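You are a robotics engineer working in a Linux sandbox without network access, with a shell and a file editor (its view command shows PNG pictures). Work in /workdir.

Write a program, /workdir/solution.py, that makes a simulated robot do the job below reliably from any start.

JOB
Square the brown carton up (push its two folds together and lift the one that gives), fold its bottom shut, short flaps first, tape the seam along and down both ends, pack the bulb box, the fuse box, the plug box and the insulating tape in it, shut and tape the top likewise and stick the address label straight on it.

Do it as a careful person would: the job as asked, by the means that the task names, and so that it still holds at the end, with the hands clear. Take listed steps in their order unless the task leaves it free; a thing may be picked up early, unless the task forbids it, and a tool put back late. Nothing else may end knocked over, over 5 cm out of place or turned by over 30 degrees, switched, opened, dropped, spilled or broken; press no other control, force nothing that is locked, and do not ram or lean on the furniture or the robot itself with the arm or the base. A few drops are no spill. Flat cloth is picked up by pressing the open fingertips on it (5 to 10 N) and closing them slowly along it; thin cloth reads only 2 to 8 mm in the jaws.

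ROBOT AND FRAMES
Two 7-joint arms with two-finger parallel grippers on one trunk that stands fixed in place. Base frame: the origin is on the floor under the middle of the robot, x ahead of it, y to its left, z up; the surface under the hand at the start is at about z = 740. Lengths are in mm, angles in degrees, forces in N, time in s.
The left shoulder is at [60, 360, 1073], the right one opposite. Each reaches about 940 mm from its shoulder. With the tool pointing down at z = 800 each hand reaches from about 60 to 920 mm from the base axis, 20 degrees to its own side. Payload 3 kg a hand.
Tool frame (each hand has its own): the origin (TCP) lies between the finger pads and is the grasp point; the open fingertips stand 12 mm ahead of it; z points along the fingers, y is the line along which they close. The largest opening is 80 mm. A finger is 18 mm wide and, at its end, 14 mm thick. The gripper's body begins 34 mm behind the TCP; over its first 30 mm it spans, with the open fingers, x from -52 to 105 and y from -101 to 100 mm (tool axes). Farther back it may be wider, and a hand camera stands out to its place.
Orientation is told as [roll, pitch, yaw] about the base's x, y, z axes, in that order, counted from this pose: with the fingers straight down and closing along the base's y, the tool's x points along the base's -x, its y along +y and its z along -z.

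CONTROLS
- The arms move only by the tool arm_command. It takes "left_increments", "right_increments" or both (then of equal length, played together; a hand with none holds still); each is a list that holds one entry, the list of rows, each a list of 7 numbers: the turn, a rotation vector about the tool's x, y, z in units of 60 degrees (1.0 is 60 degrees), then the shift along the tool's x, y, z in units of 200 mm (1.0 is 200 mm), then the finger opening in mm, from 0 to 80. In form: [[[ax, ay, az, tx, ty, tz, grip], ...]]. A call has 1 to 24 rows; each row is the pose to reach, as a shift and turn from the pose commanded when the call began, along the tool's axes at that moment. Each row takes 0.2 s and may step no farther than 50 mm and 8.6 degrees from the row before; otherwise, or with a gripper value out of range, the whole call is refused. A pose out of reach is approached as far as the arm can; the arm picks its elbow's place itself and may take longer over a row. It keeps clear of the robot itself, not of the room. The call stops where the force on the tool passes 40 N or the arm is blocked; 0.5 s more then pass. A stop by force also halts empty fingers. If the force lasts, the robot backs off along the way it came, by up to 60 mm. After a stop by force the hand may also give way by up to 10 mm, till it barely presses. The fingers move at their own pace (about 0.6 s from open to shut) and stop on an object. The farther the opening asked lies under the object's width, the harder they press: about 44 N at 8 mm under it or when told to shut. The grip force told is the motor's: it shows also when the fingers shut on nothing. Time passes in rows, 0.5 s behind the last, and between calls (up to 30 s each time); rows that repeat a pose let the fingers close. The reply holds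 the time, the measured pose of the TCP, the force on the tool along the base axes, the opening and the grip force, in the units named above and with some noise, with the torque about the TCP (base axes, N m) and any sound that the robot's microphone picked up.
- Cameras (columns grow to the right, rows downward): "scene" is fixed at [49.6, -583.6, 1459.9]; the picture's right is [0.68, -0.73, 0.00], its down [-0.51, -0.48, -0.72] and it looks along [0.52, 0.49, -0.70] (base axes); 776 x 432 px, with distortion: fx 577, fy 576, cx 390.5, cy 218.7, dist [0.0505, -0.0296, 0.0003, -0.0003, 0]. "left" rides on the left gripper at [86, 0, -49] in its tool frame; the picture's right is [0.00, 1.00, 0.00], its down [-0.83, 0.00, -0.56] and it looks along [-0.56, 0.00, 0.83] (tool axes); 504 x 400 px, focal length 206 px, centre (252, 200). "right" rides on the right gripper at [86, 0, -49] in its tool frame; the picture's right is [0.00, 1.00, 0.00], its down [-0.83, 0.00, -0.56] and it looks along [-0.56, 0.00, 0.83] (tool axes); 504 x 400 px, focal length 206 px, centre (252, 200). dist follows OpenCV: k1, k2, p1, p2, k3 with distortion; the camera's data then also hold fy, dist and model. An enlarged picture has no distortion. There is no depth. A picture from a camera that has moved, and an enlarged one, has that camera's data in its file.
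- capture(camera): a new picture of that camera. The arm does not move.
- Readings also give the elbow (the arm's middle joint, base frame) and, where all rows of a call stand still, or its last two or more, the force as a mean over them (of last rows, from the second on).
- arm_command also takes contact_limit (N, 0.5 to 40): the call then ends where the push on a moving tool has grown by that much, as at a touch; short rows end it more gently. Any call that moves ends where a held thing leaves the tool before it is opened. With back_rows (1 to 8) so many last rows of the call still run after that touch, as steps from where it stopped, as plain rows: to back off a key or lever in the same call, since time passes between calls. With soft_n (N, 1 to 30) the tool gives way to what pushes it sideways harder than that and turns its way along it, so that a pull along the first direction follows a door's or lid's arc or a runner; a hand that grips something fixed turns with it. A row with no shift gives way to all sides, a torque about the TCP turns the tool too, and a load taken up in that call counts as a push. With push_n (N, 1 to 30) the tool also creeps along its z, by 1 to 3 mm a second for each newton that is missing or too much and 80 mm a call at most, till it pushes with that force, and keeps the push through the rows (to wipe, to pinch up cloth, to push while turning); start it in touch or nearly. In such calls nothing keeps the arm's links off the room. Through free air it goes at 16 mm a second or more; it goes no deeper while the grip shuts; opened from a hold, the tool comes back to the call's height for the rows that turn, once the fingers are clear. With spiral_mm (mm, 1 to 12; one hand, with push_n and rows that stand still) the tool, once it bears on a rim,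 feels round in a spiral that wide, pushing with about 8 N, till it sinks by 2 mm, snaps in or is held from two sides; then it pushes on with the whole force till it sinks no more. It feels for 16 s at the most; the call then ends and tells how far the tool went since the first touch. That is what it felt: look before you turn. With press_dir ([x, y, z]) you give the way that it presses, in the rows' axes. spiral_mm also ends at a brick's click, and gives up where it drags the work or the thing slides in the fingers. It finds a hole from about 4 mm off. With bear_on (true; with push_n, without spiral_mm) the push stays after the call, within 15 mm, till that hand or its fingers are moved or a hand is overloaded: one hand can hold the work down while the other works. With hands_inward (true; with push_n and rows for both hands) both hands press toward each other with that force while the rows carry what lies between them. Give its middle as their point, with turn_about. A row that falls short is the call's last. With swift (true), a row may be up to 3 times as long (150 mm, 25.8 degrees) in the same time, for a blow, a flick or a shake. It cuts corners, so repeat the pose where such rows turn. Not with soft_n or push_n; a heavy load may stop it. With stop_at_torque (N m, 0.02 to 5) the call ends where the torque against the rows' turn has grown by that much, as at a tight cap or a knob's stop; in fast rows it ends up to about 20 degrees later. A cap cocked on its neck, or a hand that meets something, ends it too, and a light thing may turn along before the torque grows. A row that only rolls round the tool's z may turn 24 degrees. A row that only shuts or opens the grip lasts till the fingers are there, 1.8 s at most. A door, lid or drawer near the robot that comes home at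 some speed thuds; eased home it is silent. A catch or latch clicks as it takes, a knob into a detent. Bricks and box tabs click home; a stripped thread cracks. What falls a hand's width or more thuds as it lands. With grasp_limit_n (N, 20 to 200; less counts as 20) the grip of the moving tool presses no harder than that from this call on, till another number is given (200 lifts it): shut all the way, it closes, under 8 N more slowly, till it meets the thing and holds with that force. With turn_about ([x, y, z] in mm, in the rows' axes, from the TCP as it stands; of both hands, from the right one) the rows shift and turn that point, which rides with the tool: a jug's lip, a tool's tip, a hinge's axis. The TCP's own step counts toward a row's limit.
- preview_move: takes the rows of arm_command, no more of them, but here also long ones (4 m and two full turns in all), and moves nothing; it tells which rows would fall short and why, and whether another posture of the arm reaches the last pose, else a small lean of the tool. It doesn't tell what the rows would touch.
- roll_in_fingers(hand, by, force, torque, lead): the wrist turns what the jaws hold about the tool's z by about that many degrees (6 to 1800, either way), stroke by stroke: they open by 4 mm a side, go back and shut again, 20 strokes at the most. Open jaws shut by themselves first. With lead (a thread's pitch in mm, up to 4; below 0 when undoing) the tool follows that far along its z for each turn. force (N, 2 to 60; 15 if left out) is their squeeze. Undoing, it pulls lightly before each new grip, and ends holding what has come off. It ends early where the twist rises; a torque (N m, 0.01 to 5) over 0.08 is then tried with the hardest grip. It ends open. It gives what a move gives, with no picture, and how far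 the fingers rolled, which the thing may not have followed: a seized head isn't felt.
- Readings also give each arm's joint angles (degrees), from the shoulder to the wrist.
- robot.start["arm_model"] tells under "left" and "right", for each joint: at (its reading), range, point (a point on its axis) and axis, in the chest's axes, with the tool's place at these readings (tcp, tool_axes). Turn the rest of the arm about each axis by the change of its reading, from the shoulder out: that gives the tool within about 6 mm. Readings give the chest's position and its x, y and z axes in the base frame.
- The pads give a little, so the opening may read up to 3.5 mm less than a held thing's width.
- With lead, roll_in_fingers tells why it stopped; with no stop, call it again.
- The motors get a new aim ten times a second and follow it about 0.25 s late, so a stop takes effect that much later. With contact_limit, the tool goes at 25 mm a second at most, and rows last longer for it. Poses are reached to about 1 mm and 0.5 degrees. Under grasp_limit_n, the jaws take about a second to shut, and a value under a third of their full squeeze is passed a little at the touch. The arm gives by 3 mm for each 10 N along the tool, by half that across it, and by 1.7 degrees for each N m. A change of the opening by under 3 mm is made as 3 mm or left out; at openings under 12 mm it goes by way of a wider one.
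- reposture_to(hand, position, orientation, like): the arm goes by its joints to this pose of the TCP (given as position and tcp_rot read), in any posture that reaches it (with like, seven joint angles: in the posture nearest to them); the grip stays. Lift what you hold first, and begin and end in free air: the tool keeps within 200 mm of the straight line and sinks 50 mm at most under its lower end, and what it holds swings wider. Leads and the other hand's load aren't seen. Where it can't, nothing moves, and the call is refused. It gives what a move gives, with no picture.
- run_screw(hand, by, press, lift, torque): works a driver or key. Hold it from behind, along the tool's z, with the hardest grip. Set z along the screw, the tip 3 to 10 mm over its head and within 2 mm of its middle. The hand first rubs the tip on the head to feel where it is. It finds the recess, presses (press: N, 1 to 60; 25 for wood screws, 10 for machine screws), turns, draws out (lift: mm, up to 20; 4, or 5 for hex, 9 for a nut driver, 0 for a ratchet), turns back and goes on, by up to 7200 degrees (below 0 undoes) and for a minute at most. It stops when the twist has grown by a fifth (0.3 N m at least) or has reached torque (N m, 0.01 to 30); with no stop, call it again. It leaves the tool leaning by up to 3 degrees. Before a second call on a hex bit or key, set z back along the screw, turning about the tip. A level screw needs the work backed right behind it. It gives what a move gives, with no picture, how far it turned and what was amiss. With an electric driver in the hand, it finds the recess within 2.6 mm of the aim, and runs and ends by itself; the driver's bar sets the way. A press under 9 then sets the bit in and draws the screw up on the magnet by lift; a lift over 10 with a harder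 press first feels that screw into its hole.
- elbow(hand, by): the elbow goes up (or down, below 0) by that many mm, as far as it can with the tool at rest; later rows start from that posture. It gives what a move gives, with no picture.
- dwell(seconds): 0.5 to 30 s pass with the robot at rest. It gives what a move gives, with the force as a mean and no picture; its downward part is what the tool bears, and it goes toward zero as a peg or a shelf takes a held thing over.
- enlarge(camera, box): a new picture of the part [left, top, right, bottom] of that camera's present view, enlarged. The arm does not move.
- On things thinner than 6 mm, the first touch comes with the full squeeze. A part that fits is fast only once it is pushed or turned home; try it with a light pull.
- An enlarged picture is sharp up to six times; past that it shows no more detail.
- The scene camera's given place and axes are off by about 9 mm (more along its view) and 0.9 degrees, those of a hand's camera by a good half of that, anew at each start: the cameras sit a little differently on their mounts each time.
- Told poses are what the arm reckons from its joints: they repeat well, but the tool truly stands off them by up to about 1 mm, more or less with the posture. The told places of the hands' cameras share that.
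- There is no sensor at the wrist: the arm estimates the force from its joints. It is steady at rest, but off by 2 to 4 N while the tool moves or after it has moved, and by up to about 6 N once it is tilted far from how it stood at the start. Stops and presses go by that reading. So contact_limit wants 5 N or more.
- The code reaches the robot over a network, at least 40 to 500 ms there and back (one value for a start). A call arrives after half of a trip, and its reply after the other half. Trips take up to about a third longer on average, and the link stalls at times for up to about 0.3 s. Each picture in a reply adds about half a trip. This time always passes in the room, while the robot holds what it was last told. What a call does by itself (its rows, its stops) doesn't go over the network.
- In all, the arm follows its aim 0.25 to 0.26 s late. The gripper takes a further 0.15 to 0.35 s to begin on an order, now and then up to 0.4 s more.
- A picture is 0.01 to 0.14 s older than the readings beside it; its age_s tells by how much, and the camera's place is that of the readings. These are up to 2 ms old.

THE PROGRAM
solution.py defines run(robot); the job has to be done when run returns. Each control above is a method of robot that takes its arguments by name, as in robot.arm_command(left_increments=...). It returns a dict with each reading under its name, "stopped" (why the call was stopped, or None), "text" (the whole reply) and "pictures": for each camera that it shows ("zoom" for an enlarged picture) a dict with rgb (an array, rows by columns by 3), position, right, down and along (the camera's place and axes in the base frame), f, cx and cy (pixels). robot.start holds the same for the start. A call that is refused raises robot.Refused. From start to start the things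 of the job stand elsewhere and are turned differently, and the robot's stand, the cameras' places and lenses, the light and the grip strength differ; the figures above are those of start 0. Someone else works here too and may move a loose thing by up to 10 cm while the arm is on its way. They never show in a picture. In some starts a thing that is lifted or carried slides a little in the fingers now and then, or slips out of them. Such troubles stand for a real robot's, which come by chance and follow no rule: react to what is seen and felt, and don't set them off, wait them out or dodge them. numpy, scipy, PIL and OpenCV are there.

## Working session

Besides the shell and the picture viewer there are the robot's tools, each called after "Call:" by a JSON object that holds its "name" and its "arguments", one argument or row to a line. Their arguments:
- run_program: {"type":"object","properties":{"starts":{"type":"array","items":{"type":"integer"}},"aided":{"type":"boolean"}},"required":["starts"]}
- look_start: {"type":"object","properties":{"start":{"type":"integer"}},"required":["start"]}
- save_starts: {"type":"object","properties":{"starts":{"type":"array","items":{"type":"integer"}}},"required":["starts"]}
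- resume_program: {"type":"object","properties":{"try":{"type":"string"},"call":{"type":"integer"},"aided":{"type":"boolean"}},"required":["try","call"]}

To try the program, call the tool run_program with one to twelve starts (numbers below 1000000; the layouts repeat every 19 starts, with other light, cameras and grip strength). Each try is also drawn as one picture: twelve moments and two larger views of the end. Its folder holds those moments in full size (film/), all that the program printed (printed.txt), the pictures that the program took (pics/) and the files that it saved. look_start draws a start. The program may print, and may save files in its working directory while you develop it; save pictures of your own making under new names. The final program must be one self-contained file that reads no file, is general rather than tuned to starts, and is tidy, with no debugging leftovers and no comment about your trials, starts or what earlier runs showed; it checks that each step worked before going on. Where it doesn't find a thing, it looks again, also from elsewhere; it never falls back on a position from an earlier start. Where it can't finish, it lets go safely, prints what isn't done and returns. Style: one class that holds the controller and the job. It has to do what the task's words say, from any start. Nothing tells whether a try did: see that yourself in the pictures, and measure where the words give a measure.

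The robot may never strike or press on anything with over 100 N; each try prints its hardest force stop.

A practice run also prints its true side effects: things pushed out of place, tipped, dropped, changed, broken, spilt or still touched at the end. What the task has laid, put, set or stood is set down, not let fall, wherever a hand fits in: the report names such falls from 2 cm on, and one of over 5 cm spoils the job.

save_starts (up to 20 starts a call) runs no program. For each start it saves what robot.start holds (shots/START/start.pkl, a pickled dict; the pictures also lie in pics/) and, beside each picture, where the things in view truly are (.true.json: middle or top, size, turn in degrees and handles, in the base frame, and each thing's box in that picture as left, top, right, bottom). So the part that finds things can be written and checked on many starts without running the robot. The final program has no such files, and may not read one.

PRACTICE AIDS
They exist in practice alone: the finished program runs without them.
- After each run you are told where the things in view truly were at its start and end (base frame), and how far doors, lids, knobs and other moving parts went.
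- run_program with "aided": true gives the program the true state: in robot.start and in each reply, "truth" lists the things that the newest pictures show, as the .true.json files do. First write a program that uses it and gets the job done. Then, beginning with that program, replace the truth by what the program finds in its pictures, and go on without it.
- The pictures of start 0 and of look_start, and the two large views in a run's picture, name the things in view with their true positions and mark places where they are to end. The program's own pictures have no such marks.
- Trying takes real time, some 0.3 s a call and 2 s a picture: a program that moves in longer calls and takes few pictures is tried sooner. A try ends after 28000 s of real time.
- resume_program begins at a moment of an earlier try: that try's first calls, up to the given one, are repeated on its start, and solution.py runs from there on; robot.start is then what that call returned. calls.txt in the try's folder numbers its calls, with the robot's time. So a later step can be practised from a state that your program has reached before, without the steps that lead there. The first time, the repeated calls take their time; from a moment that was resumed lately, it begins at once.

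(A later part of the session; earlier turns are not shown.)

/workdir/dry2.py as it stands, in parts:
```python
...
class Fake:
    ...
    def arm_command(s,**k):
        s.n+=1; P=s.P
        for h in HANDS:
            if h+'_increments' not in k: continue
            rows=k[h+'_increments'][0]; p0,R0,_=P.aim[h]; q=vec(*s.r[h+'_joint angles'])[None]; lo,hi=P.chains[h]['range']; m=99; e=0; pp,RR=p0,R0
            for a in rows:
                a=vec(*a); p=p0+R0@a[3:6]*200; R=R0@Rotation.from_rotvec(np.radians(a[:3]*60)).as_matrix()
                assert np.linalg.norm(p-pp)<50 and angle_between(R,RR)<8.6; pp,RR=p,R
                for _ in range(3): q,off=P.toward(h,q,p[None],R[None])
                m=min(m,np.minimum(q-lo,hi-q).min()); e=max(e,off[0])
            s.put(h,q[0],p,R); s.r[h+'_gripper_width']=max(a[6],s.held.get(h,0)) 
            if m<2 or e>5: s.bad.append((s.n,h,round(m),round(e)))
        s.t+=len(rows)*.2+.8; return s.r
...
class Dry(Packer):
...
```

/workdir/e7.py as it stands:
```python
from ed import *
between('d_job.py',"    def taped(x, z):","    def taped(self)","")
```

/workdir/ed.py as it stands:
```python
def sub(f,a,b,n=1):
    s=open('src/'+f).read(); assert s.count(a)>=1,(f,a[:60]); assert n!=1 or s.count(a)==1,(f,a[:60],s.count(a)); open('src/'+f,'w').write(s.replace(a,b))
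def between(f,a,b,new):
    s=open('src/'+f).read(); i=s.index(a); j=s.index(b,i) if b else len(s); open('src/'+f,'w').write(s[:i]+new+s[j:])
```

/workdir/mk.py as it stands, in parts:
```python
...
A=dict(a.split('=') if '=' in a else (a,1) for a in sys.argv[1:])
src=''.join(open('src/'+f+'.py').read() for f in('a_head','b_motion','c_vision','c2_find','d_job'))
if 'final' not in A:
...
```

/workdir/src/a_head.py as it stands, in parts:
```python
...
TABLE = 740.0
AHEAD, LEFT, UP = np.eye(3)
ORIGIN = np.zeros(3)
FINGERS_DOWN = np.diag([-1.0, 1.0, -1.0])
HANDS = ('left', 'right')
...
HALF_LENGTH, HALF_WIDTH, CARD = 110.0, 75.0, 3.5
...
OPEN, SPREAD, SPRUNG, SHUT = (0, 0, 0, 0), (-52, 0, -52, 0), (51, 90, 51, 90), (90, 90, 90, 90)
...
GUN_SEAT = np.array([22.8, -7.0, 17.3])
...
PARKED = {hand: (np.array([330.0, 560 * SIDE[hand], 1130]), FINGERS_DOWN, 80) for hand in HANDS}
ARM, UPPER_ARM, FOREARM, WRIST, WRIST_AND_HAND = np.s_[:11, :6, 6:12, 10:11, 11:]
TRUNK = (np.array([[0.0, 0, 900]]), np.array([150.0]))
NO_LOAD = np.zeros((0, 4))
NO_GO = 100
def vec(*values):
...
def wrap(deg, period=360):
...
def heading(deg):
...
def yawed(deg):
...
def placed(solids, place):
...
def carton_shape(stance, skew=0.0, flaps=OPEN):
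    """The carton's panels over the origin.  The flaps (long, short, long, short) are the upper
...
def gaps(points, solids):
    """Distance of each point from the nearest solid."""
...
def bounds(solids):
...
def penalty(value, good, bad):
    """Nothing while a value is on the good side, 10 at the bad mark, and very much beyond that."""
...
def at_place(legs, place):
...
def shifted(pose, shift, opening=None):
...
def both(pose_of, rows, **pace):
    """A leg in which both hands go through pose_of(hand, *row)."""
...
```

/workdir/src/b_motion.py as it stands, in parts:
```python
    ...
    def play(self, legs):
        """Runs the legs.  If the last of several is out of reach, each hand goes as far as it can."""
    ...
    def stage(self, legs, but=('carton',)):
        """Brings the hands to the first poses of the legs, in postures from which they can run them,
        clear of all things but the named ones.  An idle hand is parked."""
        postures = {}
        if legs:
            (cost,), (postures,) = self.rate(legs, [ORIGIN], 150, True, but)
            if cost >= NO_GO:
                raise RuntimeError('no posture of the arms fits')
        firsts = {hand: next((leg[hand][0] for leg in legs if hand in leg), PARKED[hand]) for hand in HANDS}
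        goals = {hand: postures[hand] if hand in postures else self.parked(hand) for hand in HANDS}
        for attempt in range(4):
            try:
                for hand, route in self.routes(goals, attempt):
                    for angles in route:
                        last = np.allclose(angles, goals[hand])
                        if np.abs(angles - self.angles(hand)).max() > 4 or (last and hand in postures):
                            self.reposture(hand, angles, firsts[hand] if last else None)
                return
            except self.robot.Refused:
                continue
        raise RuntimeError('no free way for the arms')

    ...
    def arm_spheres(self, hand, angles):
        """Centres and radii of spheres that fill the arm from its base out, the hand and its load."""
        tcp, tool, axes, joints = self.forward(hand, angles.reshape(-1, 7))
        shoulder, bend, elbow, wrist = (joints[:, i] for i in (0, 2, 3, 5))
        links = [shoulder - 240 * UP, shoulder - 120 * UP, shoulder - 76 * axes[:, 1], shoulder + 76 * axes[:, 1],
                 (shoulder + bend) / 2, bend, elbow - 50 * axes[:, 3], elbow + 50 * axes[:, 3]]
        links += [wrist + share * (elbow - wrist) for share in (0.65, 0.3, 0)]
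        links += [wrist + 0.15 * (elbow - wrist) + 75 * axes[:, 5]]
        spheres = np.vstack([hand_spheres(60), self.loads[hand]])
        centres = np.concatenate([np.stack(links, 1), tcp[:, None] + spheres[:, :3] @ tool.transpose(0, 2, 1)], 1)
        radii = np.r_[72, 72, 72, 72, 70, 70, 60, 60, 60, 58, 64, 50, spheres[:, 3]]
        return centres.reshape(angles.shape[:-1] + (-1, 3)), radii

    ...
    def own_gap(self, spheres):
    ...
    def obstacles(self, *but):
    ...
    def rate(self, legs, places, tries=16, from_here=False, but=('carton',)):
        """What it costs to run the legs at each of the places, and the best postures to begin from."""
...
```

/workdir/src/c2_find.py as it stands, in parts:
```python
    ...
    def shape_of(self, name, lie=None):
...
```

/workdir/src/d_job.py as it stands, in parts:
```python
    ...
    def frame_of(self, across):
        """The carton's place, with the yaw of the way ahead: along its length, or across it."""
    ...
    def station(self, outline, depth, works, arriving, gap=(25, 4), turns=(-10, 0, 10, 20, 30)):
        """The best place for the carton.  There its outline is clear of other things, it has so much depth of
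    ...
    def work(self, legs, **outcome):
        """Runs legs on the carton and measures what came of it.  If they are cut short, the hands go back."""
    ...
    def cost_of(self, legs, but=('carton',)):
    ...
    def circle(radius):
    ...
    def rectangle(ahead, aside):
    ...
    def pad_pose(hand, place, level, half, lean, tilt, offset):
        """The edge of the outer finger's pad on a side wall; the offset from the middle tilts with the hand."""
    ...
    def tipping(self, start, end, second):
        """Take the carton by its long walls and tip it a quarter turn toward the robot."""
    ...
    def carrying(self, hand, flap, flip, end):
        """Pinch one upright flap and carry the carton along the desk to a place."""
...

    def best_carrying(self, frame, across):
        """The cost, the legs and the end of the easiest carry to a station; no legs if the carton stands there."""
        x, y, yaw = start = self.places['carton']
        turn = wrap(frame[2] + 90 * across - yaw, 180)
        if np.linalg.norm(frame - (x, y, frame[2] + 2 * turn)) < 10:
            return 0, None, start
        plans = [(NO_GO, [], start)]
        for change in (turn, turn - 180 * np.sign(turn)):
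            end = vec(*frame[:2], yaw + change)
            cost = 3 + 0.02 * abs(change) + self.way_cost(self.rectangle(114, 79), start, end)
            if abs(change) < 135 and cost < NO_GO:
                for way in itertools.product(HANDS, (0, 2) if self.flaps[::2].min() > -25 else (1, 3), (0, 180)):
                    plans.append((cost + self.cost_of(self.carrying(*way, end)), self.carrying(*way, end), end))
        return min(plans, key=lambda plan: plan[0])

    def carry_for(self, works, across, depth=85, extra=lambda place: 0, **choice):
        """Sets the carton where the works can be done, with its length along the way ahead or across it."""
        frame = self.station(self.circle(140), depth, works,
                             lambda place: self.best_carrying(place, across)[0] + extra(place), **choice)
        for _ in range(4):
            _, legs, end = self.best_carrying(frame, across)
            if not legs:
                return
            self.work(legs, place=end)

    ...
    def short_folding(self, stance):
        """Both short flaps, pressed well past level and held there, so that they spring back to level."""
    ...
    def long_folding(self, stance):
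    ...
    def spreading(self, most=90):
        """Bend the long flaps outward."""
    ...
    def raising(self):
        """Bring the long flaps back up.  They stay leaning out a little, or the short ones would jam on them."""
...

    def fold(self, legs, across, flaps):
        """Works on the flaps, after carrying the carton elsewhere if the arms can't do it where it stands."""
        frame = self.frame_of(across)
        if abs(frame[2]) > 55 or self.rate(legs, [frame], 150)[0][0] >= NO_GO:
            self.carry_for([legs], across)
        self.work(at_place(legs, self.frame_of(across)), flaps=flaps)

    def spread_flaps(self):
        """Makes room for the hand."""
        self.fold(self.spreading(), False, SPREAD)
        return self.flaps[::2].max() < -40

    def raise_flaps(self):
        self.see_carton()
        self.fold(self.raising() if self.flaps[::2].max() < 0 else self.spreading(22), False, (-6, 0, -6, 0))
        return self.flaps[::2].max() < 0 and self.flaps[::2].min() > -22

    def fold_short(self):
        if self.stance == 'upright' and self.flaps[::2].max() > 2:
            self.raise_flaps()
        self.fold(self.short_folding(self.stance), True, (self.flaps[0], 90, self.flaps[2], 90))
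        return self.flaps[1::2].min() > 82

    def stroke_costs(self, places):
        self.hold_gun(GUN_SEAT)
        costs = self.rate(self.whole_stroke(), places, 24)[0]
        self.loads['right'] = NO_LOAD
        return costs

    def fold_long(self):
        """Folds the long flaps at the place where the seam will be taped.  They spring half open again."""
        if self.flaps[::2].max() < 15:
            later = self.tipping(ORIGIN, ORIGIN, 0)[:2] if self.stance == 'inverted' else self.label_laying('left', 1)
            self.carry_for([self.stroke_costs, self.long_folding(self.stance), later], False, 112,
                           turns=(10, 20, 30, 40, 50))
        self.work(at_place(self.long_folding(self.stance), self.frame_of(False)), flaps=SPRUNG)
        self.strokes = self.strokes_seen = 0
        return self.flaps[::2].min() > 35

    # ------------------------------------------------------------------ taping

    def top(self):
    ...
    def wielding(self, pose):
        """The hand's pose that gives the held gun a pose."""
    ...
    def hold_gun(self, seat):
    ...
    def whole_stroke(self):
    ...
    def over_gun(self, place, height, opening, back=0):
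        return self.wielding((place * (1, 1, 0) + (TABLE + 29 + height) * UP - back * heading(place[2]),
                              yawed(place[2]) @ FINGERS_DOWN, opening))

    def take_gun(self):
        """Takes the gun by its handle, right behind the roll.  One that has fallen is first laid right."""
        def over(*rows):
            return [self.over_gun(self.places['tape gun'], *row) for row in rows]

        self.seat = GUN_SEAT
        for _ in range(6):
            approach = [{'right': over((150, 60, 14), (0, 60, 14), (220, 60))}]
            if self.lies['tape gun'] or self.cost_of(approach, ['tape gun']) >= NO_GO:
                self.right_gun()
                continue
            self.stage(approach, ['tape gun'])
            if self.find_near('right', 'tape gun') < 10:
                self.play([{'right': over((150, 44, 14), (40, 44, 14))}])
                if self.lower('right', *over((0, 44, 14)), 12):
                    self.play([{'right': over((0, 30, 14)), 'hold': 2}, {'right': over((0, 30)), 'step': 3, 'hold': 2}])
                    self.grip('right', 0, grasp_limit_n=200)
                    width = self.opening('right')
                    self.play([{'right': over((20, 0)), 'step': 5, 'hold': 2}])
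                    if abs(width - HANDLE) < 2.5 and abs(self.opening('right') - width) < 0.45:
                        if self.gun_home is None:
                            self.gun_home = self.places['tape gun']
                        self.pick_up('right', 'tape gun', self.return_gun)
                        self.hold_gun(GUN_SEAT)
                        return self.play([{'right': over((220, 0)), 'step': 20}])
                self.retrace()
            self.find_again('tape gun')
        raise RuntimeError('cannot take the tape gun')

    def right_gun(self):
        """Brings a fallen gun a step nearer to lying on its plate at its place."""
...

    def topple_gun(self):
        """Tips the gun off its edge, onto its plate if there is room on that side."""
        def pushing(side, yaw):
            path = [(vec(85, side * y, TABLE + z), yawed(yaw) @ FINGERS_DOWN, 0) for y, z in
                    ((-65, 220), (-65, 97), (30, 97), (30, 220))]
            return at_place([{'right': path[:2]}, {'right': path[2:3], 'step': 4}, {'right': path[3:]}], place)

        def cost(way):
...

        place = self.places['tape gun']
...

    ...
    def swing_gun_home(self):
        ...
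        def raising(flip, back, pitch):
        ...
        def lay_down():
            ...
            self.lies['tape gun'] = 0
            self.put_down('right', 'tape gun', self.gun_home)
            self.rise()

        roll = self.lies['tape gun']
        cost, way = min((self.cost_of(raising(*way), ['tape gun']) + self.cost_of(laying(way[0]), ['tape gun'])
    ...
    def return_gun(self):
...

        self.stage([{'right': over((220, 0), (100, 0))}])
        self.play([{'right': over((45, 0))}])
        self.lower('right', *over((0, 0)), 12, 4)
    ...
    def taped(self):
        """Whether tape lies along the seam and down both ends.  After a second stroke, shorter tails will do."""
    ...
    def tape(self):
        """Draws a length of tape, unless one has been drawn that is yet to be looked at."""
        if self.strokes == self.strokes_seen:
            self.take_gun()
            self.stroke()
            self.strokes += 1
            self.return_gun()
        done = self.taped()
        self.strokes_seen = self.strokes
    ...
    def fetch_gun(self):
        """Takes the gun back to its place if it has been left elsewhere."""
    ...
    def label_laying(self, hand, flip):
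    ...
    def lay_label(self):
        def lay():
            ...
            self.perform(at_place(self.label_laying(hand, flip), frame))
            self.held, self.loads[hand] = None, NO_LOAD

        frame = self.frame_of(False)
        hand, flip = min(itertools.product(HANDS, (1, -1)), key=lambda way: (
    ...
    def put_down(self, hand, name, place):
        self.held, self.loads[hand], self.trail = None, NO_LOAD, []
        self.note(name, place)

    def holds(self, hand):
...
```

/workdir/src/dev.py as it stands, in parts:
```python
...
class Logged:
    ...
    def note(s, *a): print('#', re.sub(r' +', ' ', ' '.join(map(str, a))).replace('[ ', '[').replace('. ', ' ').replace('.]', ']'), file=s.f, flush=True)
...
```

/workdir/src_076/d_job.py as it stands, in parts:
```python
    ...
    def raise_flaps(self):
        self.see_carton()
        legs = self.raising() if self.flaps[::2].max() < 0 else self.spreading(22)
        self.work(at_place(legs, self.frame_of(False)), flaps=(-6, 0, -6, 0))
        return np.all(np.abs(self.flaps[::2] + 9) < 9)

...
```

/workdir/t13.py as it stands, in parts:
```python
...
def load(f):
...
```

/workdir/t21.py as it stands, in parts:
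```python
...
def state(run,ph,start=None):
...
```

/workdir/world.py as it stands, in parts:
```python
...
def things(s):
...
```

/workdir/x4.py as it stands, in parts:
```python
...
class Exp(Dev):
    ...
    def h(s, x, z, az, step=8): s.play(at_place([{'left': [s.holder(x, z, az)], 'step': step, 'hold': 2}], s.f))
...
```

```bash
cd /workdir; grep -a -E '^(20[5-9]|21[0-4]) ' runs/078_start5/log.txt | cut -c1-260; grep -a -h 'leant' runs/07[4-8]*/log.txt | sed 's/.*>>//' | sort | uniq -c; grep -a 'leant' runs/07[4-8]*/log.txt | sed -e 's/ T\[[^]]*\]//g; s/runs.//; s/.log.txt//'| cut -c1-230 | head -20
```

```text
205 repostu t419   |l [331 559 1130] [0 0 0] F[-2 2 0] T[-0.06 -0.14 -0.01] w80.0 g0 q[-17 -42 -16 147 -11 75 -26]
206 repostu t421   |r [511 -426 1036] [-5 -7 30] F[2 1 -2] T[0.05 0.12 0.02] w80.0 g0 q[-16 -17 7 145 4 44 -41]
207 repostu t422   |r [532 -518 919] [0 -17 -3] F[-1 2 0] T[-0.13 -0.06 -0.05] w80.0 g0 q[-36 2 19 148 16 14 -30]
208 enlarge t0 {'camera': 'right'} 
209 arm_com t424   |r [534 -517 809] [0 -17 -4] F[-1 0 -1] T[0.09 -0.2 -0.07] w44.0 g0 q[-32 22 14 146 9 -4 -25]
210 arm_com t427 {'contact_limit': 12}  |r [533 -517 769] [0 -17 -4] F[-2 1 0] T[-0.13 -0.1 0.01] w44.0 g0 q[-31 29 13 144 8 -9 -25] >>the right forearm leant on something, up to 7 N
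211 arm_com t428   |r [533 -518 769] [0 -17 -4] F[-1 2 0] T[-0.13 -0.02 -0.01] w30.0 g0 q[-31 29 13 144 8 -9 -25]
212 arm_com t430   |r [547 -519 769] [0 -17 -4] F[-2 3 1] T[-0.31 -0.11 -0.16] w29.9 g0 q[-30 30 12 141 9 -7 -25]
213 arm_com t432 {'grasp_limit_n': 200}  |r [547 -519 769] [0 -17 -4] F[0 2 2] T[-0.21 0.25 0.0] w22.0 g41 q[-30 30 12 141 9 -7 -25]
214 arm_com t434   |r [547 -519 789] [0 -17 -4] F[0 0 -6] T[-0.13 0.21 -0.13] w22.0 g41 q[-30 26 12 143 9 -5 -25]
      1 the right forearm leant on something, up to 4 N
      1 the right forearm leant on something, up to 7 N
      1 the right forearm leant on something, up to 8 N
077_start20:331 arm_com t758 {'contact_limit': 14}  |r [583 -332 780] [0 30 90] F[0 0 1] w39.4 g18 q[4 31 5 124 -51 43 -38] >>the right forearm leant on something, up to 8 N
077_start20:332 arm_com t761 {'grasp_limit_n': 200}  |r [583 -332 780] [0 30 90] F[0 0 1] w55.4 g0 q[4 31 5 124 -51 43 -38] >>the right forearm leant on something, up to 4 N
078_start5:210 arm_com t427 {'contact_limit': 12}  |r [533 -517 769] [0 -17 -4] F[-2 1 0] w44.0 g0 q[-31 29 13 144 8 -9 -25] >>the right forearm leant on something, up to 7 N
```

```bash
cd /workdir; cat > t26.py <<'E'
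from t21 import *
for run,ph,q,pl in (('077_start5',5,[-31,29,13,144,8,-9,-25],None),('077_start5',5,[-32,22,14,146,9,-4,-25],None),('077_start20',9,[4,31,5,124,-51,43,-38],None)):
    n,st=pickle.load(open(f'runs/{run}/state{ph}.pkl','rb')); P=Dry(Fake(pickle.load(open(f'shots/{st["layout"]}/start.pkl','rb')))); P.__dict__.update(st)
    c,r=P.arm_spheres('right',vec(*q)); print(P.places['carton'],P.places['leaflet'])
    S=placed(P.shape_of('carton'),P.places['carton'])
    for i in range(4,18): print(i,c[i],r[i],'carton %.0f'%(gaps(c[i],S)-r[i]),'others %.0f'%(gaps(c[i],P.obstacles('carton'))-r[i]))
    print(P.own_gap((c,r)))
E
python3 t26.py; grep -a -h -E '^(17[0-9]|18[0-9]|2[0-9][0-9]) arm_com.*contact_limit.: 12' runs/078_start5/log.txt | sed -e 's/ T\[[^]]*\]//g' | cut -c1-200
```

```text
[ 495.8 -250.  -149.9] [ 774.9 -249.2    3.1]
4 [ 126.  -399.5 1211.2] 70.0 carton 311 others 459
5 [ 191.7 -438.9 1349.4] 70.0 carton 389 others 543
6 [ 244.9 -506.  1304.9] 60.0 carton 362 others 489
7 [ 278.2 -412.4 1315.8] 60.0 carton 327 others 498
8 [ 310.  -461.5 1181.8] 60.0 carton 218 others 355
9 [ 358.5 -463.7 1053.2] 58.0 carton 117 others 221
10 [ 400.1 -465.6  943. ] 64.0 carton 39 others 102
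11 [ 413.7 -398.7 1007.6] 50.0 carton 35 others 199
12 [ 556.8 -512.6  840.6] 22.0 carton 157 others 26
13 [ 427.9 -504.5  804.7] 21.0 carton 110 others 0
14 [ 458.4 -506.4  830.9] 10.0 carton 124 others 37
15 [ 496.6 -508.9  893.1] 48.0 carton 99 others 61
16 [ 480.3 -508.   945.6] 52.0 carton 91 others 110
17 [ 464.1 -507.   998.1] 52.0 carton 106 others 162
215.34821965470115
[ 495.8 -250.  -149.9] [ 774.9 -249.2    3.1]
4 [ 110.6 -391.4 1219.5] 70.0 carton 325 others 476
5 [ 160.8 -422.8 1366. ] 70.0 carton 414 others 572
6 [ 218.1 -492.2 1331.4] 60.0 carton 389 others 523
7 [ 250.5 -398.1 1340.5] 60.0 carton 356 others 532
8 [ 292.3 -453.1 1211.6] 60.0 carton 245 others 389
9 [ 350.4 -461.1 1087.3] 58.0 carton 138 others 256
10 [ 400.1 -467.9  980.7] 64.0 carton 56 others 138
11 [ 409.9 -398.7 1043.3] 50.0 carton 61 others 232
12 [ 556.4 -515.8  878.1] 22.0 carton 160 others 64
13 [ 427.4 -507.2  842.5] 21.0 carton 112 others 38
14 [ 458.  -509.2  868.6] 10.0 carton 127 others 75
15 [ 496.3 -511.7  930.7] 48.0 carton 102 others 99
16 [ 480.2 -510.6  983.3] 52.0 carton 106 others 147
17 [ 464.  -509.4 1035.8] 52.0 carton 131 others 200
205.42260183120288
[ 582.8 -303.1   -0.1] [ 751.8 -255.1   -0.1]
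4 [ 141.1 -354.1 1208.4] 70.0 carton 371 others 473
5 [ 222.3 -348.4 1343.8] 70.0 carton 425 others 564
6 [ 299.3 -385.8 1299.3] 60.0 carton 361 others 505
7 [ 284.9 -287.  1303.8] 60.0 carton 369 others 488
8 [ 373.6 -319.5 1192.2] 60.0 carton 233 others 395
9 [ 455.2 -302.6 1082.8] 58.0 carton 110 others 306
10 [ 525.1 -288.2  989. ] 64.0 carton 27 others 233
11 [ 431.  -255.3 1013.3] 50.0 carton 54 others 271
12 [ 578.1 -263.9  807.5] 22.0 carton 14 others 164
13 [ 578.4 -378.1  877.6] 21.0 carton 5 others 139
14 [ 578.4 -338.1  873.1] 10.0 carton 40 others 183
15 [ 578.6 -266.5  887.4] 48.0 carton 10 others 175
16 [ 579.  -239.1  935.1] 52.0 carton 24 others 183
17 [ 579.4 -211.7  982.8] 52.0 carton 46 others 161
243.12362725635472
176 arm_com t373 {'contact_limit': 12}  |r [540 -523 770] [0 -17 -3] F[0 2 -2] w22.0 g41 q[-30 30 17 138 47 -6 -61]
184 arm_com t385 {'contact_limit': 12}  |r [530 -522 770] [0 -17 -2] F[-2 2 0] w44.0 g0 q[-35 29 18 144 21 -8 -40]
210 arm_com t427 {'contact_limit': 12}  |r [533 -517 769] [0 -17 -4] F[-2 1 0] w44.0 g0 q[-31 29 13 144 8 -9 -25] >>the right forearm leant on something, up to 7 N
218 arm_com t443 {'contact_limit': 12}  |r [543 -522 770] [0 -17 -2] F[0 0 -2] w22.0 g41 q[-32 30 17 140 30 -7 -47]
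226 arm_com t454 {'contact_limit': 12}  |r [532 -521 769] [0 -17 -2] F[2 1 -2] w44.0 g0 q[-34 29 15 144 9 -9 -29]
```

```bash
cd /workdir; cat > e9.py <<'E'
from ed import *
A,B,C,C2,D=(f+'.py' for f in('a_head','b_motion','c_vision','c2_find','d_job'))
sub(A,"np.s_[:11, :6, 6:12, 10:11, 11:]","np.s_[:11, :6, 6:13, 10:11, 11:]")
sub(B,"links += [wrist + 0.15 * (elbow - wrist) + 75 * axes[:, 5]]","links += [wrist + 0.15 * (elbow - wrist) + 75 * axes[:, 5], wrist + 82 * axes[:, 5]]")
sub(B,"58, 64, 50, spheres","58, 64, 50, 50, spheres")
sub(D,'''    def best_carrying(self, frame, across):''','''    def hugging(self, across, end):
        """Take the carton between the pads of both hands and slide it along the desk to a place."""
        start, way = self.frame_of(across), end - self.places['carton']

        def pads(hand, share, height, gap):
            half = (HALF_LENGTH if across else HALF_WIDTH) + CARD + gap
            return self.pad_pose(hand, start + share * way, self.top() - 22 + height, half, 48, 0, ORIGIN)

        return [both(pads, [(0, 90, 30), (0, 0, 20)]), both(pads, [(0, 0, -5)], step=4, hold=2),
                both(pads, [(share, 2, -5) for share in np.linspace(0, 1, 7)], step=10, turn=4, hold=1),
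                both(pads, [(1, 0, 18)], step=5), both(pads, [(1, 110, 32)])]

    def carries(self, end):
        """The ways to take the carton to a place: by a flap that stands up, or else by its walls."""
        if self.flaps[::2].max() > 25:
            return [self.hugging(across, end) for across in (False, True)]
        flaps = (0, 2) if self.flaps[::2].min() > -25 else (1, 3)
        return [self.carrying(*way, end) for way in itertools.product(HANDS, flaps, (0, 180))]

    def best_carrying(self, frame, across):''')
sub(D,'''                for way in itertools.product(HANDS, (0, 2) if self.flaps[::2].min() > -25 else (1, 3), (0, 180)):
                    plans.append((cost + self.cost_of(self.carrying(*way, end)), self.carrying(*way, end), end))
''','''                plans += [(cost + self.cost_of(legs), legs, end) for legs in self.carries(end)]
''')
between(D,'    def fold(self, legs, across, flaps):','    def spread_flaps','''    def doable(self, legs, across):
        """Lays legs out on the carton, after carrying it elsewhere if the arms can't run them where it stands."""
        frame = self.frame_of(across)
        if abs(frame[2]) > 55 or self.rate(legs, [frame], 150)[0][0] >= NO_GO:
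            self.carry_for([legs], across)
        return at_place(legs, self.frame_of(across))

''')
sub(D,"self.fold(self.spreading(), False, SPREAD)","self.work(self.doable(self.spreading(), False), flaps=SPREAD)")
sub(D,"""        self.fold(self.raising() if self.flaps[::2].max() < 0 else self.spreading(22), False, (-6, 0, -6, 0))
""","""        legs = self.raising() if self.flaps[::2].max() < 0 else self.spreading(22)
        self.work(self.doable(legs, False), flaps=(-6, 0, -6, 0))
""")
sub(D,"self.fold(self.short_folding(self.stance), True, (self.flaps[0], 90, self.flaps[2], 90))","self.work(self.doable(self.short_folding(self.stance), True), flaps=(self.flaps[0], 90, self.flaps[2], 90))")
between(D,'    def fold_long(self):','    # ------------------------------------------------------------------ taping','''    def carry_to_tape(self, *works):
        later = self.tipping(ORIGIN, ORIGIN, 0)[:2] if self.stance == 'inverted' else self.label_laying('left', 1)
        self.carry_for([self.stroke_costs, *works, later], False, 112, turns=(10, 20, 30, 40, 50))

    def fold_long(self):
        """Folds the long flaps at the place where the seam will be taped.  They spring half open again."""
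        if self.flaps[::2].max() < 15:
            self.carry_to_tape(self.long_folding(self.stance))
        self.work(at_place(self.long_folding(self.stance), self.frame_of(False)), flaps=SPRUNG)
        self.strokes = self.strokes_seen = 0
        return self.flaps[::2].min() > 35

''')
sub(D,"""        if self.strokes == self.strokes_seen:
            self.take_gun()
""","""        if self.strokes == self.strokes_seen:
            self.fetch_gun()
            if self.stroke_costs([self.frame_of(False)], 150)[0] >= NO_GO:
                self.carry_to_tape()
            self.take_gun()
""")
sub(D,"""    def stroke_costs(self, places):
        self.hold_gun(GUN_SEAT)
        costs = self.rate(self.whole_stroke(), places, 24)[0]
""","""    def stroke_costs(self, places, tries=24):
        self.hold_gun(GUN_SEAT)
        costs = self.rate(self.whole_stroke(), places, tries)[0]
""")
sub(D,"""        if cost >= NO_GO:
            raise RuntimeError('the tape gun lies out of reach')
""","""        if cost >= NO_GO:
            return self.make_room()
""")
sub(D,"""    def topple_gun(self):""","""    def make_room(self):
        \"\"\"Moves the carton away from the gun and from the gun's place.\"\"\"
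        def nearness(places):
            return sum(penalty(np.linalg.norm(places[:, :2] - spot, axis=1), 290, 200) for spot in spots)

        spots = [(place + along * heading(place[2]))[:2] for place in (self.places['tape gun'], self.gun_home)
                 for along in (-80, 150)]
        if nearness(self.places['carton'][None])[0] < 5:
            raise RuntimeError('the tape gun lies out of reach')
        self.carry_for([nearness], False)

    def topple_gun(self):""")
E
python3 e9.py; cat > t27.py <<'E'
from t21 import *
for s in (5,17,13,19,7,11):
  for ph in (5,16):
    P=state(f'077_start{s}',ph); P.lies['tape gun']=180; P.gun_home=P.places['tape gun']; c=P.places['carton']; t=time.time()
    P.note('tape gun',c*(1,1,0)+yawed(c[2])@vec(-30,-110,0)+(0,0,c[2]%180 if 0 else P.frame_of(False)[2]) if abs(wrap(c[2]))<90 else c*(1,1,0)+yawed(c[2]+180)@vec(-30,-110,0)+(0,0,P.frame_of(False)[2]))
    P.find_again=lambda n:None; P.robot.held={'right':22}
    try:
        for i in range(3):
            P.right_gun(); P.out.append(f'{P.lies["tape gun"]}')
            if P.lies['tape gun']==0: break
        P.robot.held={}; P.gun_home=None; P.tape()
    except RuntimeError as e: P.out.append('FAIL '+str(e)+' @'+'/'.join(f.name for f in traceback.extract_tb(e.__traceback__)[1:]))
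    print(s,ph,c,*P.out,P.robot.bad,'%.0fs'%(time.time()-t),flush=True)
E
timeout 570 python3 t27.py 2>&1 | grep -v -i gimbal | cut -c1-260
```

```text
5 5 [ 495.8 -250.  -149.9] [ 438.  -177.2    0. ] 180 0 [ 495.  -249.2   30. ] [] 20s
5 16 [ 526.6 -230.8   30.2] [468.  -81.2   0. ] 180 0 [ 525.  -225.2   30. ] [] 19s
17 5 [ 445.4 -206.5 -139.7] [ 369.  -156.6   30. ] 180 0 [ 441.  -204.6   40. ] [] 21s
17 16 [ 534.9 -232.9   30.1] [459.  -84.6   0. ] 180 0 [ 531.  -204.6   30. ] [] 23s
13 5 [ 580.6 -206.5 -159.7] FAIL no room on the desk @right_gun/swing_gun_home/make_room/carry_for/station/station [] 0s
13 16 [ 575.1 -103.9   29.8] [537.   35.4   0. ] 180 0 [ 579.  -108.6   30. ] [] 17s
19 5 [ 453.1 -215.1 -139.9] [ 408.  -164.3   10. ] 180 0 [ 450.  -212.3   40. ] [] 19s
19 16 [ 558.2 -169.3   30.2] [453.  -44.3   0. ] 180 0 [ 555.  -188.3   30. ] [] 24s
7 5 [ 425.9 -206.1 -139.9] [ 354.  -109.5   30. ] 180 0 [ 426.  -205.5   40. ] !take_gun/take_gun17 [(122, 'right', 10, 37), (126, 'right', -12, 2)] 19s
7 16 [ 473.7 -186.8   40. ] [414.  -37.5   0. ] 180 0 [ 456.  -205.5   40. ] [(128, 'right', 10, 70), (132, 'right', -13, 4)] 20s
11 5 [ 462.3 -301.1 -150.4] FAIL no room on the desk @right_gun/swing_gun_home/make_room/carry_for/station/station [] 1s
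11 16 [ 509.7 -256.8   29.8] [ 450.  -107.7    0. ] 180 0 [ 582.  -227.7   20. ] [] 27s
```

```bash
cd /workdir; cat > t28.py <<'E'
from t21 import *
np.set_printoptions(precision=0)
for ph in (5,16):
    P=state('077_start7',ph); P.lies['tape gun']=0; F=P.robot; F.held={'right':22}
    over=lambda *rows:[P.over_gun(P.places['tape gun'],*r) for r in rows]
    legs=[{'right': over((150, 60, 14), (0, 60, 14), (220, 60))}]
    for but in (['tape gun'],['tape gun','carton']):
        c,b=P.rate(legs,[ORIGIN],150,True,but); print(P.places['tape gun'],P.places['carton'],but,c,b[0]['right'])
    ac=F.arm_command
    def spy(**k):
        r=ac(**k); print('  ',F.n,vec(*r['right_position']),vec(*r['right_joint angles']),F.bad[-1:]); return r
    F.arm_command=spy; P.take_gun()
E
python3 t28.py 2>&1 | grep -v -i gimbal; grep -a -A8 'near tape gun 1.5' runs/077_start7/log.txt | sed -e 's/ T\[[^]]*\]//g' | cut -c1-150
```

```text
Traceback (most recent call last):
  File "/workdir/t28.py", line 8, in <module>
    c,b=P.rate(legs,[ORIGIN],150,True,but); print(P.places['tape gun'],P.places['carton'],but,c,b[0]['right'])
        ~~~~~~^^^^^^^^^^^^^^^^^^^^^^^^^^^^
  File "/workdir/dry2.py", line 74, in rate
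    if from_here and r[0][0]>15: s.out.append(f"!{sys._getframe(2).f_code.co_name}/{sys._getframe(3).f_code.co_name}{r[0][0]:.0f}")
                                                  ~~~~~~~~~~~~~^^^
ValueError: call stack is not deep enough
# near tape gun 1.5 [406.7 -460.6 18.3] err [1.9 2.3 -0.7] q0.28
167 arm_com t370   |r [416 -457 809] [0 -17 18] F[3 0 -1] w44.1 g0 q[-105 -43 105 158 105 45 -109]
168 arm_com t373 {'contact_limit': 12}  |r [416 -458 770] [0 -17 18] F[3 0 -2] w44.1 g0 q[-113 -48 114 155 113 47 -113]
169 arm_com t374   |r [416 -458 770] [0 -17 18] F[2 1 -2] w30.0 g0 q[-113 -48 114 155 113 47 -113]
170 arm_com t376   |r [429 -453 769] [0 -17 18] F[0 0 0] w30.0 g0 q[-113 -49 115 153 112 47 -111]
171 arm_com t379 {'grasp_limit_n': 200}  |r [429 -453 770] [0 -17 18] F[-1 0 0] w22.1 g34 q[-113 -49 115 153 112 47 -111]
172 arm_com t381   |r [429 -453 789] [0 -17 18] F[2 1 -6] w22.1 g33 q[-110 -45 111 155 109 45 -110]
173 arm_com t383   |r [428 -453 989] [0 -17 18] F[3 1 -5] w22.1 g33 q[-75 -53 59 159 68 61 -82]
174 repostu t385   |r [486 -350 1032] [21 -18 6] F[2 0 -6] w22.1 g33 q[-68 -43 56 149 68 71 -60]
```

```bash
cd /workdir; sed -i 's/c,b=P.rate(legs/c,b=Packer.rate(P,legs/' t28.py; python3 t28.py 2>&1 | grep -v -i gimbal
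```

```text
[ 405. -461.   19.] [ 426. -206. -140.] ['tape gun'] [18.] [-84. -55.  75. 162.  84.  60. -93.]
[ 405. -461.   19.] [ 426. -206. -140.] ['tape gun', 'carton'] [7.] [-83. -52.  74. 163.  83.  58. -93.]
   7 [ 415. -458.  809.] [-103.  -50.  103.  158.  106.   52. -108.] []
   8 [ 415. -458.  769.] [-110.  -53.  112.  156.  114.   52. -112.] []
   9 [ 415. -458.  769.] [-110.  -53.  112.  156.  114.   52. -112.] []
   10 [ 428. -453.  769.] [-110.  -54.  113.  154.  114.   52. -110.] []
   11 [ 428. -453.  769.] [-110.  -54.  113.  154.  114.   52. -110.] []
   12 [ 428. -453.  789.] [-107.  -52.  109.  155.  110.   51. -108.] []
   13 [ 428. -453.  989.] [-78. -56.  61. 159.  71.  65. -84.] []
[ 406. -461.   18.] [ 474. -187.   40.] ['tape gun'] [8.] [-83. -53.  74. 163.  84.  59. -92.]
[ 406. -461.   18.] [ 474. -187.   40.] ['tape gun', 'carton'] [8.] [-83. -53.  74. 163.  84.  59. -92.]
   4 [ 415. -458.  809.] [-103.  -48.  103.  158.  106.   50. -107.] []
   5 [ 415. -458.  769.] [-110.  -52.  113.  156.  114.   51. -112.] []
   6 [ 415. -458.  769.] [-110.  -52.  113.  156.  114.   51. -112.] []
   7 [ 428. -453.  769.] [-111.  -52.  113.  154.  113.   50. -110.] []
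   8 [ 428. -453.  769.] [-111.  -52.  113.  154.  113.   50. -110.] []
   9 [ 428. -453.  789.] [-107.  -50.  109.  155.  110.   50. -108.] []
   10 [ 428. -453.  989.] [-77. -55.  61. 159.  70.  64. -83.] []
```

```bash
cd /workdir; python3 - <<'E'
s=open('dry2.py').read()
s=s.replace("s.bad.append((s.n,h,round(m),round(e)))","s.bad.append((s.n,h[0],round(m),round(e),'/'.join(f.name for f in traceback.extract_stack() if f.filename=='<string>' and f.name not in('move','play','perform','lower','work'))[-30:],p.round().tolist()))")
open('dry2.py','w').write(s)
from ed import *
D='d_job.py'
between(D,'    def make_room(self):','    def topple_gun','''    def make_room(self):
        """Moves the carton away from the gun and from the gun's place."""
        def nearness(places):
            return sum(np.maximum(280 - np.linalg.norm(places[:, :2] - spot, axis=1), 0) ** 2 / 1500 for spot in spots)

        spots = [(place + along * heading(place[2]))[:2] for place in (self.places['tape gun'], self.gun_home)
                 for along in (-80, 150)]
        before = self.places['carton']
        self.carry_for([nearness], False, outline=self.rectangle(114, 79))
        if np.linalg.norm(self.places['carton'] - before) < 10:
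            raise RuntimeError('the tape gun lies out of reach')

''')
sub(D,"def carry_for(self, works, across, depth=85, extra=lambda place: 0, **choice):","def carry_for(self, works, across, depth=85, extra=lambda place: 0, outline=None, **choice):")
sub(D,"frame = self.station(self.circle(140), depth, works,\n                             lambda place: self.best","frame = self.station(self.circle(140) if outline is None else outline, depth, works,\n                             lambda place: self.best")
E
sed -i 's/for s in (5,17,13,19,7,11):/for s in eval(sys.argv[1]):/' t27.py; timeout 570 python3 t27.py 13,11,7 2>&1 | grep -v -i gimbal | cut -c1-330
```

```text
13 5 [ 580.6 -206.5 -159.7] [ 552.  -108.6    0. ] 180 0 [ 579.  -204.6   20. ] [] 18s
13 16 [ 575.1 -103.9   29.8] [552.   35.4  20. ] 180 0 [ 579.  -108.6   30. ] [] 17s
11 5 [ 462.3 -301.1 -150.4] [ 405.  -251.7   10. ] 180 0 [ 462.  -299.7   30. ] [] 19s
11 16 [ 509.7 -256.8   29.8] [ 450.  -131.7    0. ] 180 0 [ 507.  -251.7   30. ] [] 26s
7 5 [ 425.9 -206.1 -139.9] [ 354.  -109.5   30. ] 180 0 [ 426.  -205.5   40. ] !take_gun/take_gun17 [(122, 'r', 10, 37, 'tape/return_gun', [428.0, -453.0, 814.0]), (126, 'r', -12, 2, 'tape/return_gun', [415.0, -458.0, 919.0])] 18s
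7 16 [ 473.7 -186.8   40. ] [399.  -85.5  20. ] 180 0 [ 471.  -181.5   40. ] [(117, 'r', 10, 70, 'tape/return_gun', [428.0, -453.0, 814.0]), (121, 'r', -13, 4, 'tape/return_gun', [415.0, -458.0, 919.0])] 18s
```

```bash
cd /workdir; cat > e10.py <<'E'
from ed import *
D='d_job.py'
sub(D,"""        self.stage([{'right': over((220, 0), (100, 0))}])
""","""        way = [{'right': over((220, 0), (0, 0))}]
        self.stage(way, () if self.cost_of(way, ()) < NO_GO else list(self.things))
""")
sub(D,"""            approach = [{'right': over((150, 60, 14), (0, 60, 14), (220, 60))}]
            if self.lies['tape gun'] or self.cost_of(approach, ['tape gun']) >= NO_GO:
                self.right_gun()
                continue
            self.stage(approach, ['tape gun'])
""","""            if self.lies['tape gun'] or self.cost_of(self.gun_taking(), ['tape gun']) >= NO_GO:
                self.right_gun()
                continue
            self.stage(self.gun_taking(), ['tape gun'])
""")
sub(D,"""    def take_gun(self):""","""    def gun_taking(self):
        return [{'right': [self.over_gun(self.places['tape gun'], height, 60, back)
                           for height, back in ((150, 14), (0, 14), (0, 0), (220, 0))]}]

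    def take_gun(self):""")
sub(D,"""        self.seat = GUN_SEAT
        for _ in range(6):""","""        for _ in range(6):""")
sub(D,"""        return self.wielding((place * (1, 1, 0) + (TABLE + 29 + height) * UP - back * heading(place[2]),
                              yawed(place[2]) @ FINGERS_DOWN, opening))
""","""        return self.wielding((place * (1, 1, 0) + (TABLE + 29 + height) * UP - back * heading(place[2]),
                              yawed(place[2]) @ FINGERS_DOWN, opening))
""")
sub(D,"""        self.held, self.loads[hand], self.trail = None, NO_LOAD, []
        self.note(name, place)
""","""        self.empty(hand)
        self.note(name, place)

    def empty(self, hand):
        self.held, self.loads[hand], self.seat, self.trail = None, NO_LOAD, GUN_SEAT, []
""")
sub(D,"""                self.held, self.loads[hand] = None, NO_LOAD
                self.places[name]""","""                self.empty(hand)
                self.places[name]""")
sub(D,"""            self.held, self.loads[hand] = None, NO_LOAD

        frame""","""            self.empty(hand)

        frame""")
sub(D,"""        self.put_down('right', 'tape gun', self.gun_home)
        self.play([{'right': [shifted(self.aim['right'], -8 * heading(self.gun_home[2]), 44)], 'step': 4},
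                   {'right': over((150, 44, 14)), 'step': 20}])
""","""        leaving = [{'right': [shifted(self.aim['right'], -8 * heading(self.gun_home[2]), 44)], 'step': 4},
                   {'right': over((150, 44, 14)), 'step': 20}]
        self.put_down('right', 'tape gun', self.gun_home)
        self.play(leaving)
""")
sub(D,"""        later = self.tipping(ORIGIN, ORIGIN, 0)[:2] if self.stance == 'inverted' else self.label_laying('left', 1)
        self.carry_for([self.stroke_costs, *works, later], False, 112, turns=(10, 20, 30, 40, 50))
""","""        def gun_access(place):
            here, self.things['carton'] = self.things['carton'], placed([bounds(carton_shape(self.stance, 0, SPRUNG))], place)
            cost = self.cost_of(self.gun_taking(), ['tape gun'])
            self.things['carton'] = here
            return cost

        later = self.tipping(ORIGIN, ORIGIN, 0)[:2] if self.stance == 'inverted' else self.label_laying('left', 1)
        self.carry_for([self.stroke_costs, *works, later], False, 112, gun_access, turns=(10, 20, 30, 40, 50))
""")
E
python3 e10.py; python3 mk.py from=077_start5:5,077_start17:5,077_start13:5,077_start19:5,077_start7:5,077_start11:5 exp=x6.py >/dev/null; (./dr.sh 'range(19)' 420 > dryall.txt 2>&1 &)
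```

```text
(no output)
```

Call:
{"name": "resume_program", "arguments": {
  "try": "077_start5",
  "call": 140,
  "aided": true
}}

```text
start 5: the program ran to its end; ended at 580 s after 180 calls; force stops 0; side effects: tape gun on the floor; picture: runs/079_start5/film.png
truly, at the start (base frame, mm): bulb box middle [429.0, 35.0, 760.0], turned -114.0 degrees; brown carton inside top [422.0, -187.0, 818.0], turned -70.0 degrees; fuse box middle [455.0, 156.0, 752.0], turned -109.0 degrees; plug box middle [531.0, 182.0, 760.0], turned 94.0 degrees; insulating tape middle [567.0, 45.0, 749.0], turned -177.0 degrees; address label middle [676.0, 57.0, 815.0], turned -92.0 degrees; label feeder middle [702.0, 56.0, 777.0], turned -92.0 degrees; box file middle [913.0, 115.0, 890.0], turned -88.0 degrees; brown carton back top flap middle [599.0, -282.0, 751.0], turned to 0.0 degrees (shut 90.0, open 0.0); brown carton back wall middle [515.0, -313.0, 751.0], turned to 178.0 degrees (shut 90.0, open 0.0); brown carton right wall middle [528.0, -346.0, 744.0], turned to 2.0 degrees (shut 90.0, open 0.0); red tape gun middle [569.0, -509.0, 769.0], turned -3.0 degrees; brown carton back bottom flap middle [432.0, -343.0, 751.0], turned to 0.0 degrees (shut 90.0, open 0.0); brown carton right bottom flap middle [448.0, -375.0, 744.0], turned to -0.0 degrees (shut 90.0, open 0.0); brown carton front top flap middle [547.0, -141.0, 742.0], turned to 0.0 degrees (shut 90.0, open 0.0); carton leaflet middle [870.0, -244.0, 873.0], turned -87.0 degrees
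truly, at the end (base frame, mm): brown carton middle [459.0, -159.0, 866.0], turned -158.0 degrees; bulb box middle [429.0, 35.0, 760.0], turned -114.0 degrees; brown carton inside top [488.0, -230.0, 911.0], turned -158.0 degrees; fuse box middle [455.0, 156.0, 752.0], turned -109.0 degrees; plug box middle [531.0, 182.0, 760.0], turned 94.0 degrees; insulating tape middle [567.0, 45.0, 749.0], turned -177.0 degrees; address label middle [676.0, 57.0, 815.0], turned -92.0 degrees; brown carton right bottom flap middle [418.0, -259.0, 913.0], turned to 90.2 degrees (shut 90.0, open 0.0); brown carton back bottom flap middle [503.0, -275.0, 941.0], turned to 51.4 degrees (shut 90.0, open 0.0); brown carton right wall middle [383.0, -273.0, 866.0], turned to 88.8 degrees (shut 90.0, open 0.0); brown carton back wall middle [514.0, -303.0, 866.0], turned to 91.2 degrees (shut 90.0, open 0.0); brown carton front bottom flap middle [470.0, -186.0, 942.0], turned to 49.5 degrees (shut 90.0, open 0.0)
truly, parts that move: brown carton back top flap turns from 90 (shut) to 0 (open) degrees: 0 at the start, 0 to 1.3 on the way, 1.1 at the end; brown carton back wall turns from 90 (shut) to 0 (open) degrees: 178 at the start, 91.2 to 178 on the way, 91.2 at the end; brown carton right wall turns from 90 (shut) to 0 (open) degrees: 2 at the start, 2 to 88.8 on the way, 88.8 at the end; brown carton back bottom flap turns from 90 (shut) to 0 (open) degrees: 0 at the start, 0 to 51.6 on the way, 51.4 at the end; brown carton right bottom flap turns from 90 (shut) to 0 (open) degrees: -0 at the start, -0 to 90.5 on the way, 90.2 at the end; brown carton front top flap turns from 90 (shut) to 0 (open) degrees: 0 at the start, 0 to 1.1 on the way, 1.1 at the end; brown carton front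 bottom flap turns from 90 (shut) to 0 (open) degrees: 49.7 at the start, 49.5 to 49.7 on the way, 49.5 at the end; brown carton left bottom flap turns from 90 (shut) to 0 (open) degrees: 88.6 at the start, 88.2 to 88.6 on the way, 88.2 at the end
Trouble: no posture of the arms fits
Trouble: no posture of the arms fits
Trouble: no posture of the arms fits
Trouble: no posture of the arms fits
Trouble: no posture of the arms fits
Trouble: no posture of the arms fits
Trouble: no posture of the arms fits
Trouble: no posture of the arms fits
```

Call:
{"name": "resume_program", "arguments": {
  "try": "077_start19",
  "call": 156,
  "aided": true
}}

```text
start 19: the program ran to its end; ended at 1854 s after 705 calls; force stops 0; side effects: tape gun on the floor; picture: runs/080_start19/film.png
truly, at the start (base frame, mm): brown carton middle [550.0, -158.0, 742.0], turned -116.0 degrees; bulb box middle [347.0, 17.0, 760.0], turned -76.0 degrees; brown carton inside top [510.0, -139.0, 818.0], turned -116.0 degrees; fuse box middle [394.0, 146.0, 752.0], turned 150.0 degrees; plug box middle [441.0, 56.0, 760.0], turned 168.0 degrees; insulating tape middle [579.0, 14.0, 749.0], turned 107.0 degrees; address label middle [592.0, 142.0, 815.0], turned -101.0 degrees; label feeder middle [618.0, 137.0, 777.0], turned -101.0 degrees; brown carton back wall middle [484.0, -293.0, 751.0], turned to 178.0 degrees (shut 90.0, open 0.0); brown carton back top flap middle [564.0, -332.0, 751.0], turned to 0.0 degrees (shut 90.0, open 0.0); brown carton back bottom flap middle [404.0, -254.0, 751.0], turned to 0.0 degrees (shut 90.0, open 0.0); box file middle [863.0, 115.0, 890.0], turned -88.0 degrees; brown carton front top flap middle [630.0, -198.0,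 742.0], turned to 0.0 degrees (shut 90.0, open 0.0); brown carton front bottom flap middle [470.0, -119.0, 742.0], turned to 0.0 degrees (shut 90.0, open 0.0); brown carton left wall middle [566.0, -127.0, 748.0], turned to 2.0 degrees (shut 90.0, open 0.0); red tape gun middle [493.0, -525.0, 769.0], turned 7.0 degrees
truly, at the end (base frame, mm): brown carton middle [405.0, -154.0, 866.0], turned -140.0 degrees; bulb box middle [347.0, 17.0, 760.0], turned -76.0 degrees; brown carton inside top [454.0, -213.0, 911.0], turned -140.0 degrees; fuse box middle [394.0, 146.0, 752.0], turned 150.0 degrees; plug box middle [441.0, 56.0, 760.0], turned 168.0 degrees; insulating tape middle [579.0, 14.0, 749.0], turned 107.0 degrees; address label middle [592.0, 142.0, 815.0], turned -101.0 degrees; brown carton right bottom flap middle [397.0, -262.0, 913.0], turned to 90.0 degrees (shut 90.0, open 0.0); brown carton right wall middle [367.0, -286.0, 866.0], turned to 88.3 degrees (shut 90.0, open 0.0); brown carton back bottom flap middle [481.0, -251.0, 940.0], turned to 52.7 degrees (shut 90.0, open 0.0); brown carton back wall middle [501.0, -274.0, 866.0], turned to 91.7 degrees (shut 90.0, open 0.0); brown carton front bottom flap middle [424.0, -177.0, 941.0], turned to 51.9 degrees (shut 90.0, open 0.0); brown carton right top flap middle [367.0, -286.0, 782.0], turned to -0.0 degrees (shut 90.0, open 0.0)
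truly, parts that move: brown carton back wall turns from 90 (shut) to 0 (open) degrees: 178 at the start, 45.9 to 178 on the way, 91.7 at the end; brown carton back top flap turns from 90 (shut) to 0 (open) degrees: 0 at the start, -0.1 to 1.2 on the way, 1.2 at the end; brown carton back bottom flap turns from 90 (shut) to 0 (open) degrees: 0 at the start, -0.1 to 89.6 on the way, 52.7 at the end; brown carton front top flap turns from 90 (shut) to 0 (open) degrees: 0 at the start, 0 to 1.1 on the way, 0.6 at the end; brown carton front bottom flap turns from 90 (shut) to 0 (open) degrees: 0 at the start, 0 to 88.5 on the way, 51.9 at the end; brown carton left wall turns from 90 (shut) to 0 (open) degrees: 2 at the start, 2 to 134.1 on the way, 88.3 at the end; brown carton left bottom flap turns from 90 (shut) to 0 (open) degrees: 0 at the start, 0 to 149.1 on the way, 90.4 at the end; brown carton left top flap turns from 90 (shut) to 0 (open) degrees: 0 at the start, 0 to 0 on the way, 0 at the end
Trouble: cannot take the tape gun
Trouble: cannot find the tape gun
Trouble: cannot find the tape gun
Trouble: cannot find the tape gun
Trouble: cannot find the tape gun
Trouble: cannot find the tape gun
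Trouble: cannot find the tape gun
Trouble: cannot find the tape gun
Trouble: cannot find the tape gun
Trouble: cannot find the tape gun
Trouble: cannot find the tape gun
Trouble: cannot find the tape gun
Trouble: cannot find the tape gun
Trouble: cannot find the tape gun
Trouble: cannot find the tape gun
Trouble: cannot find the tape gun
```

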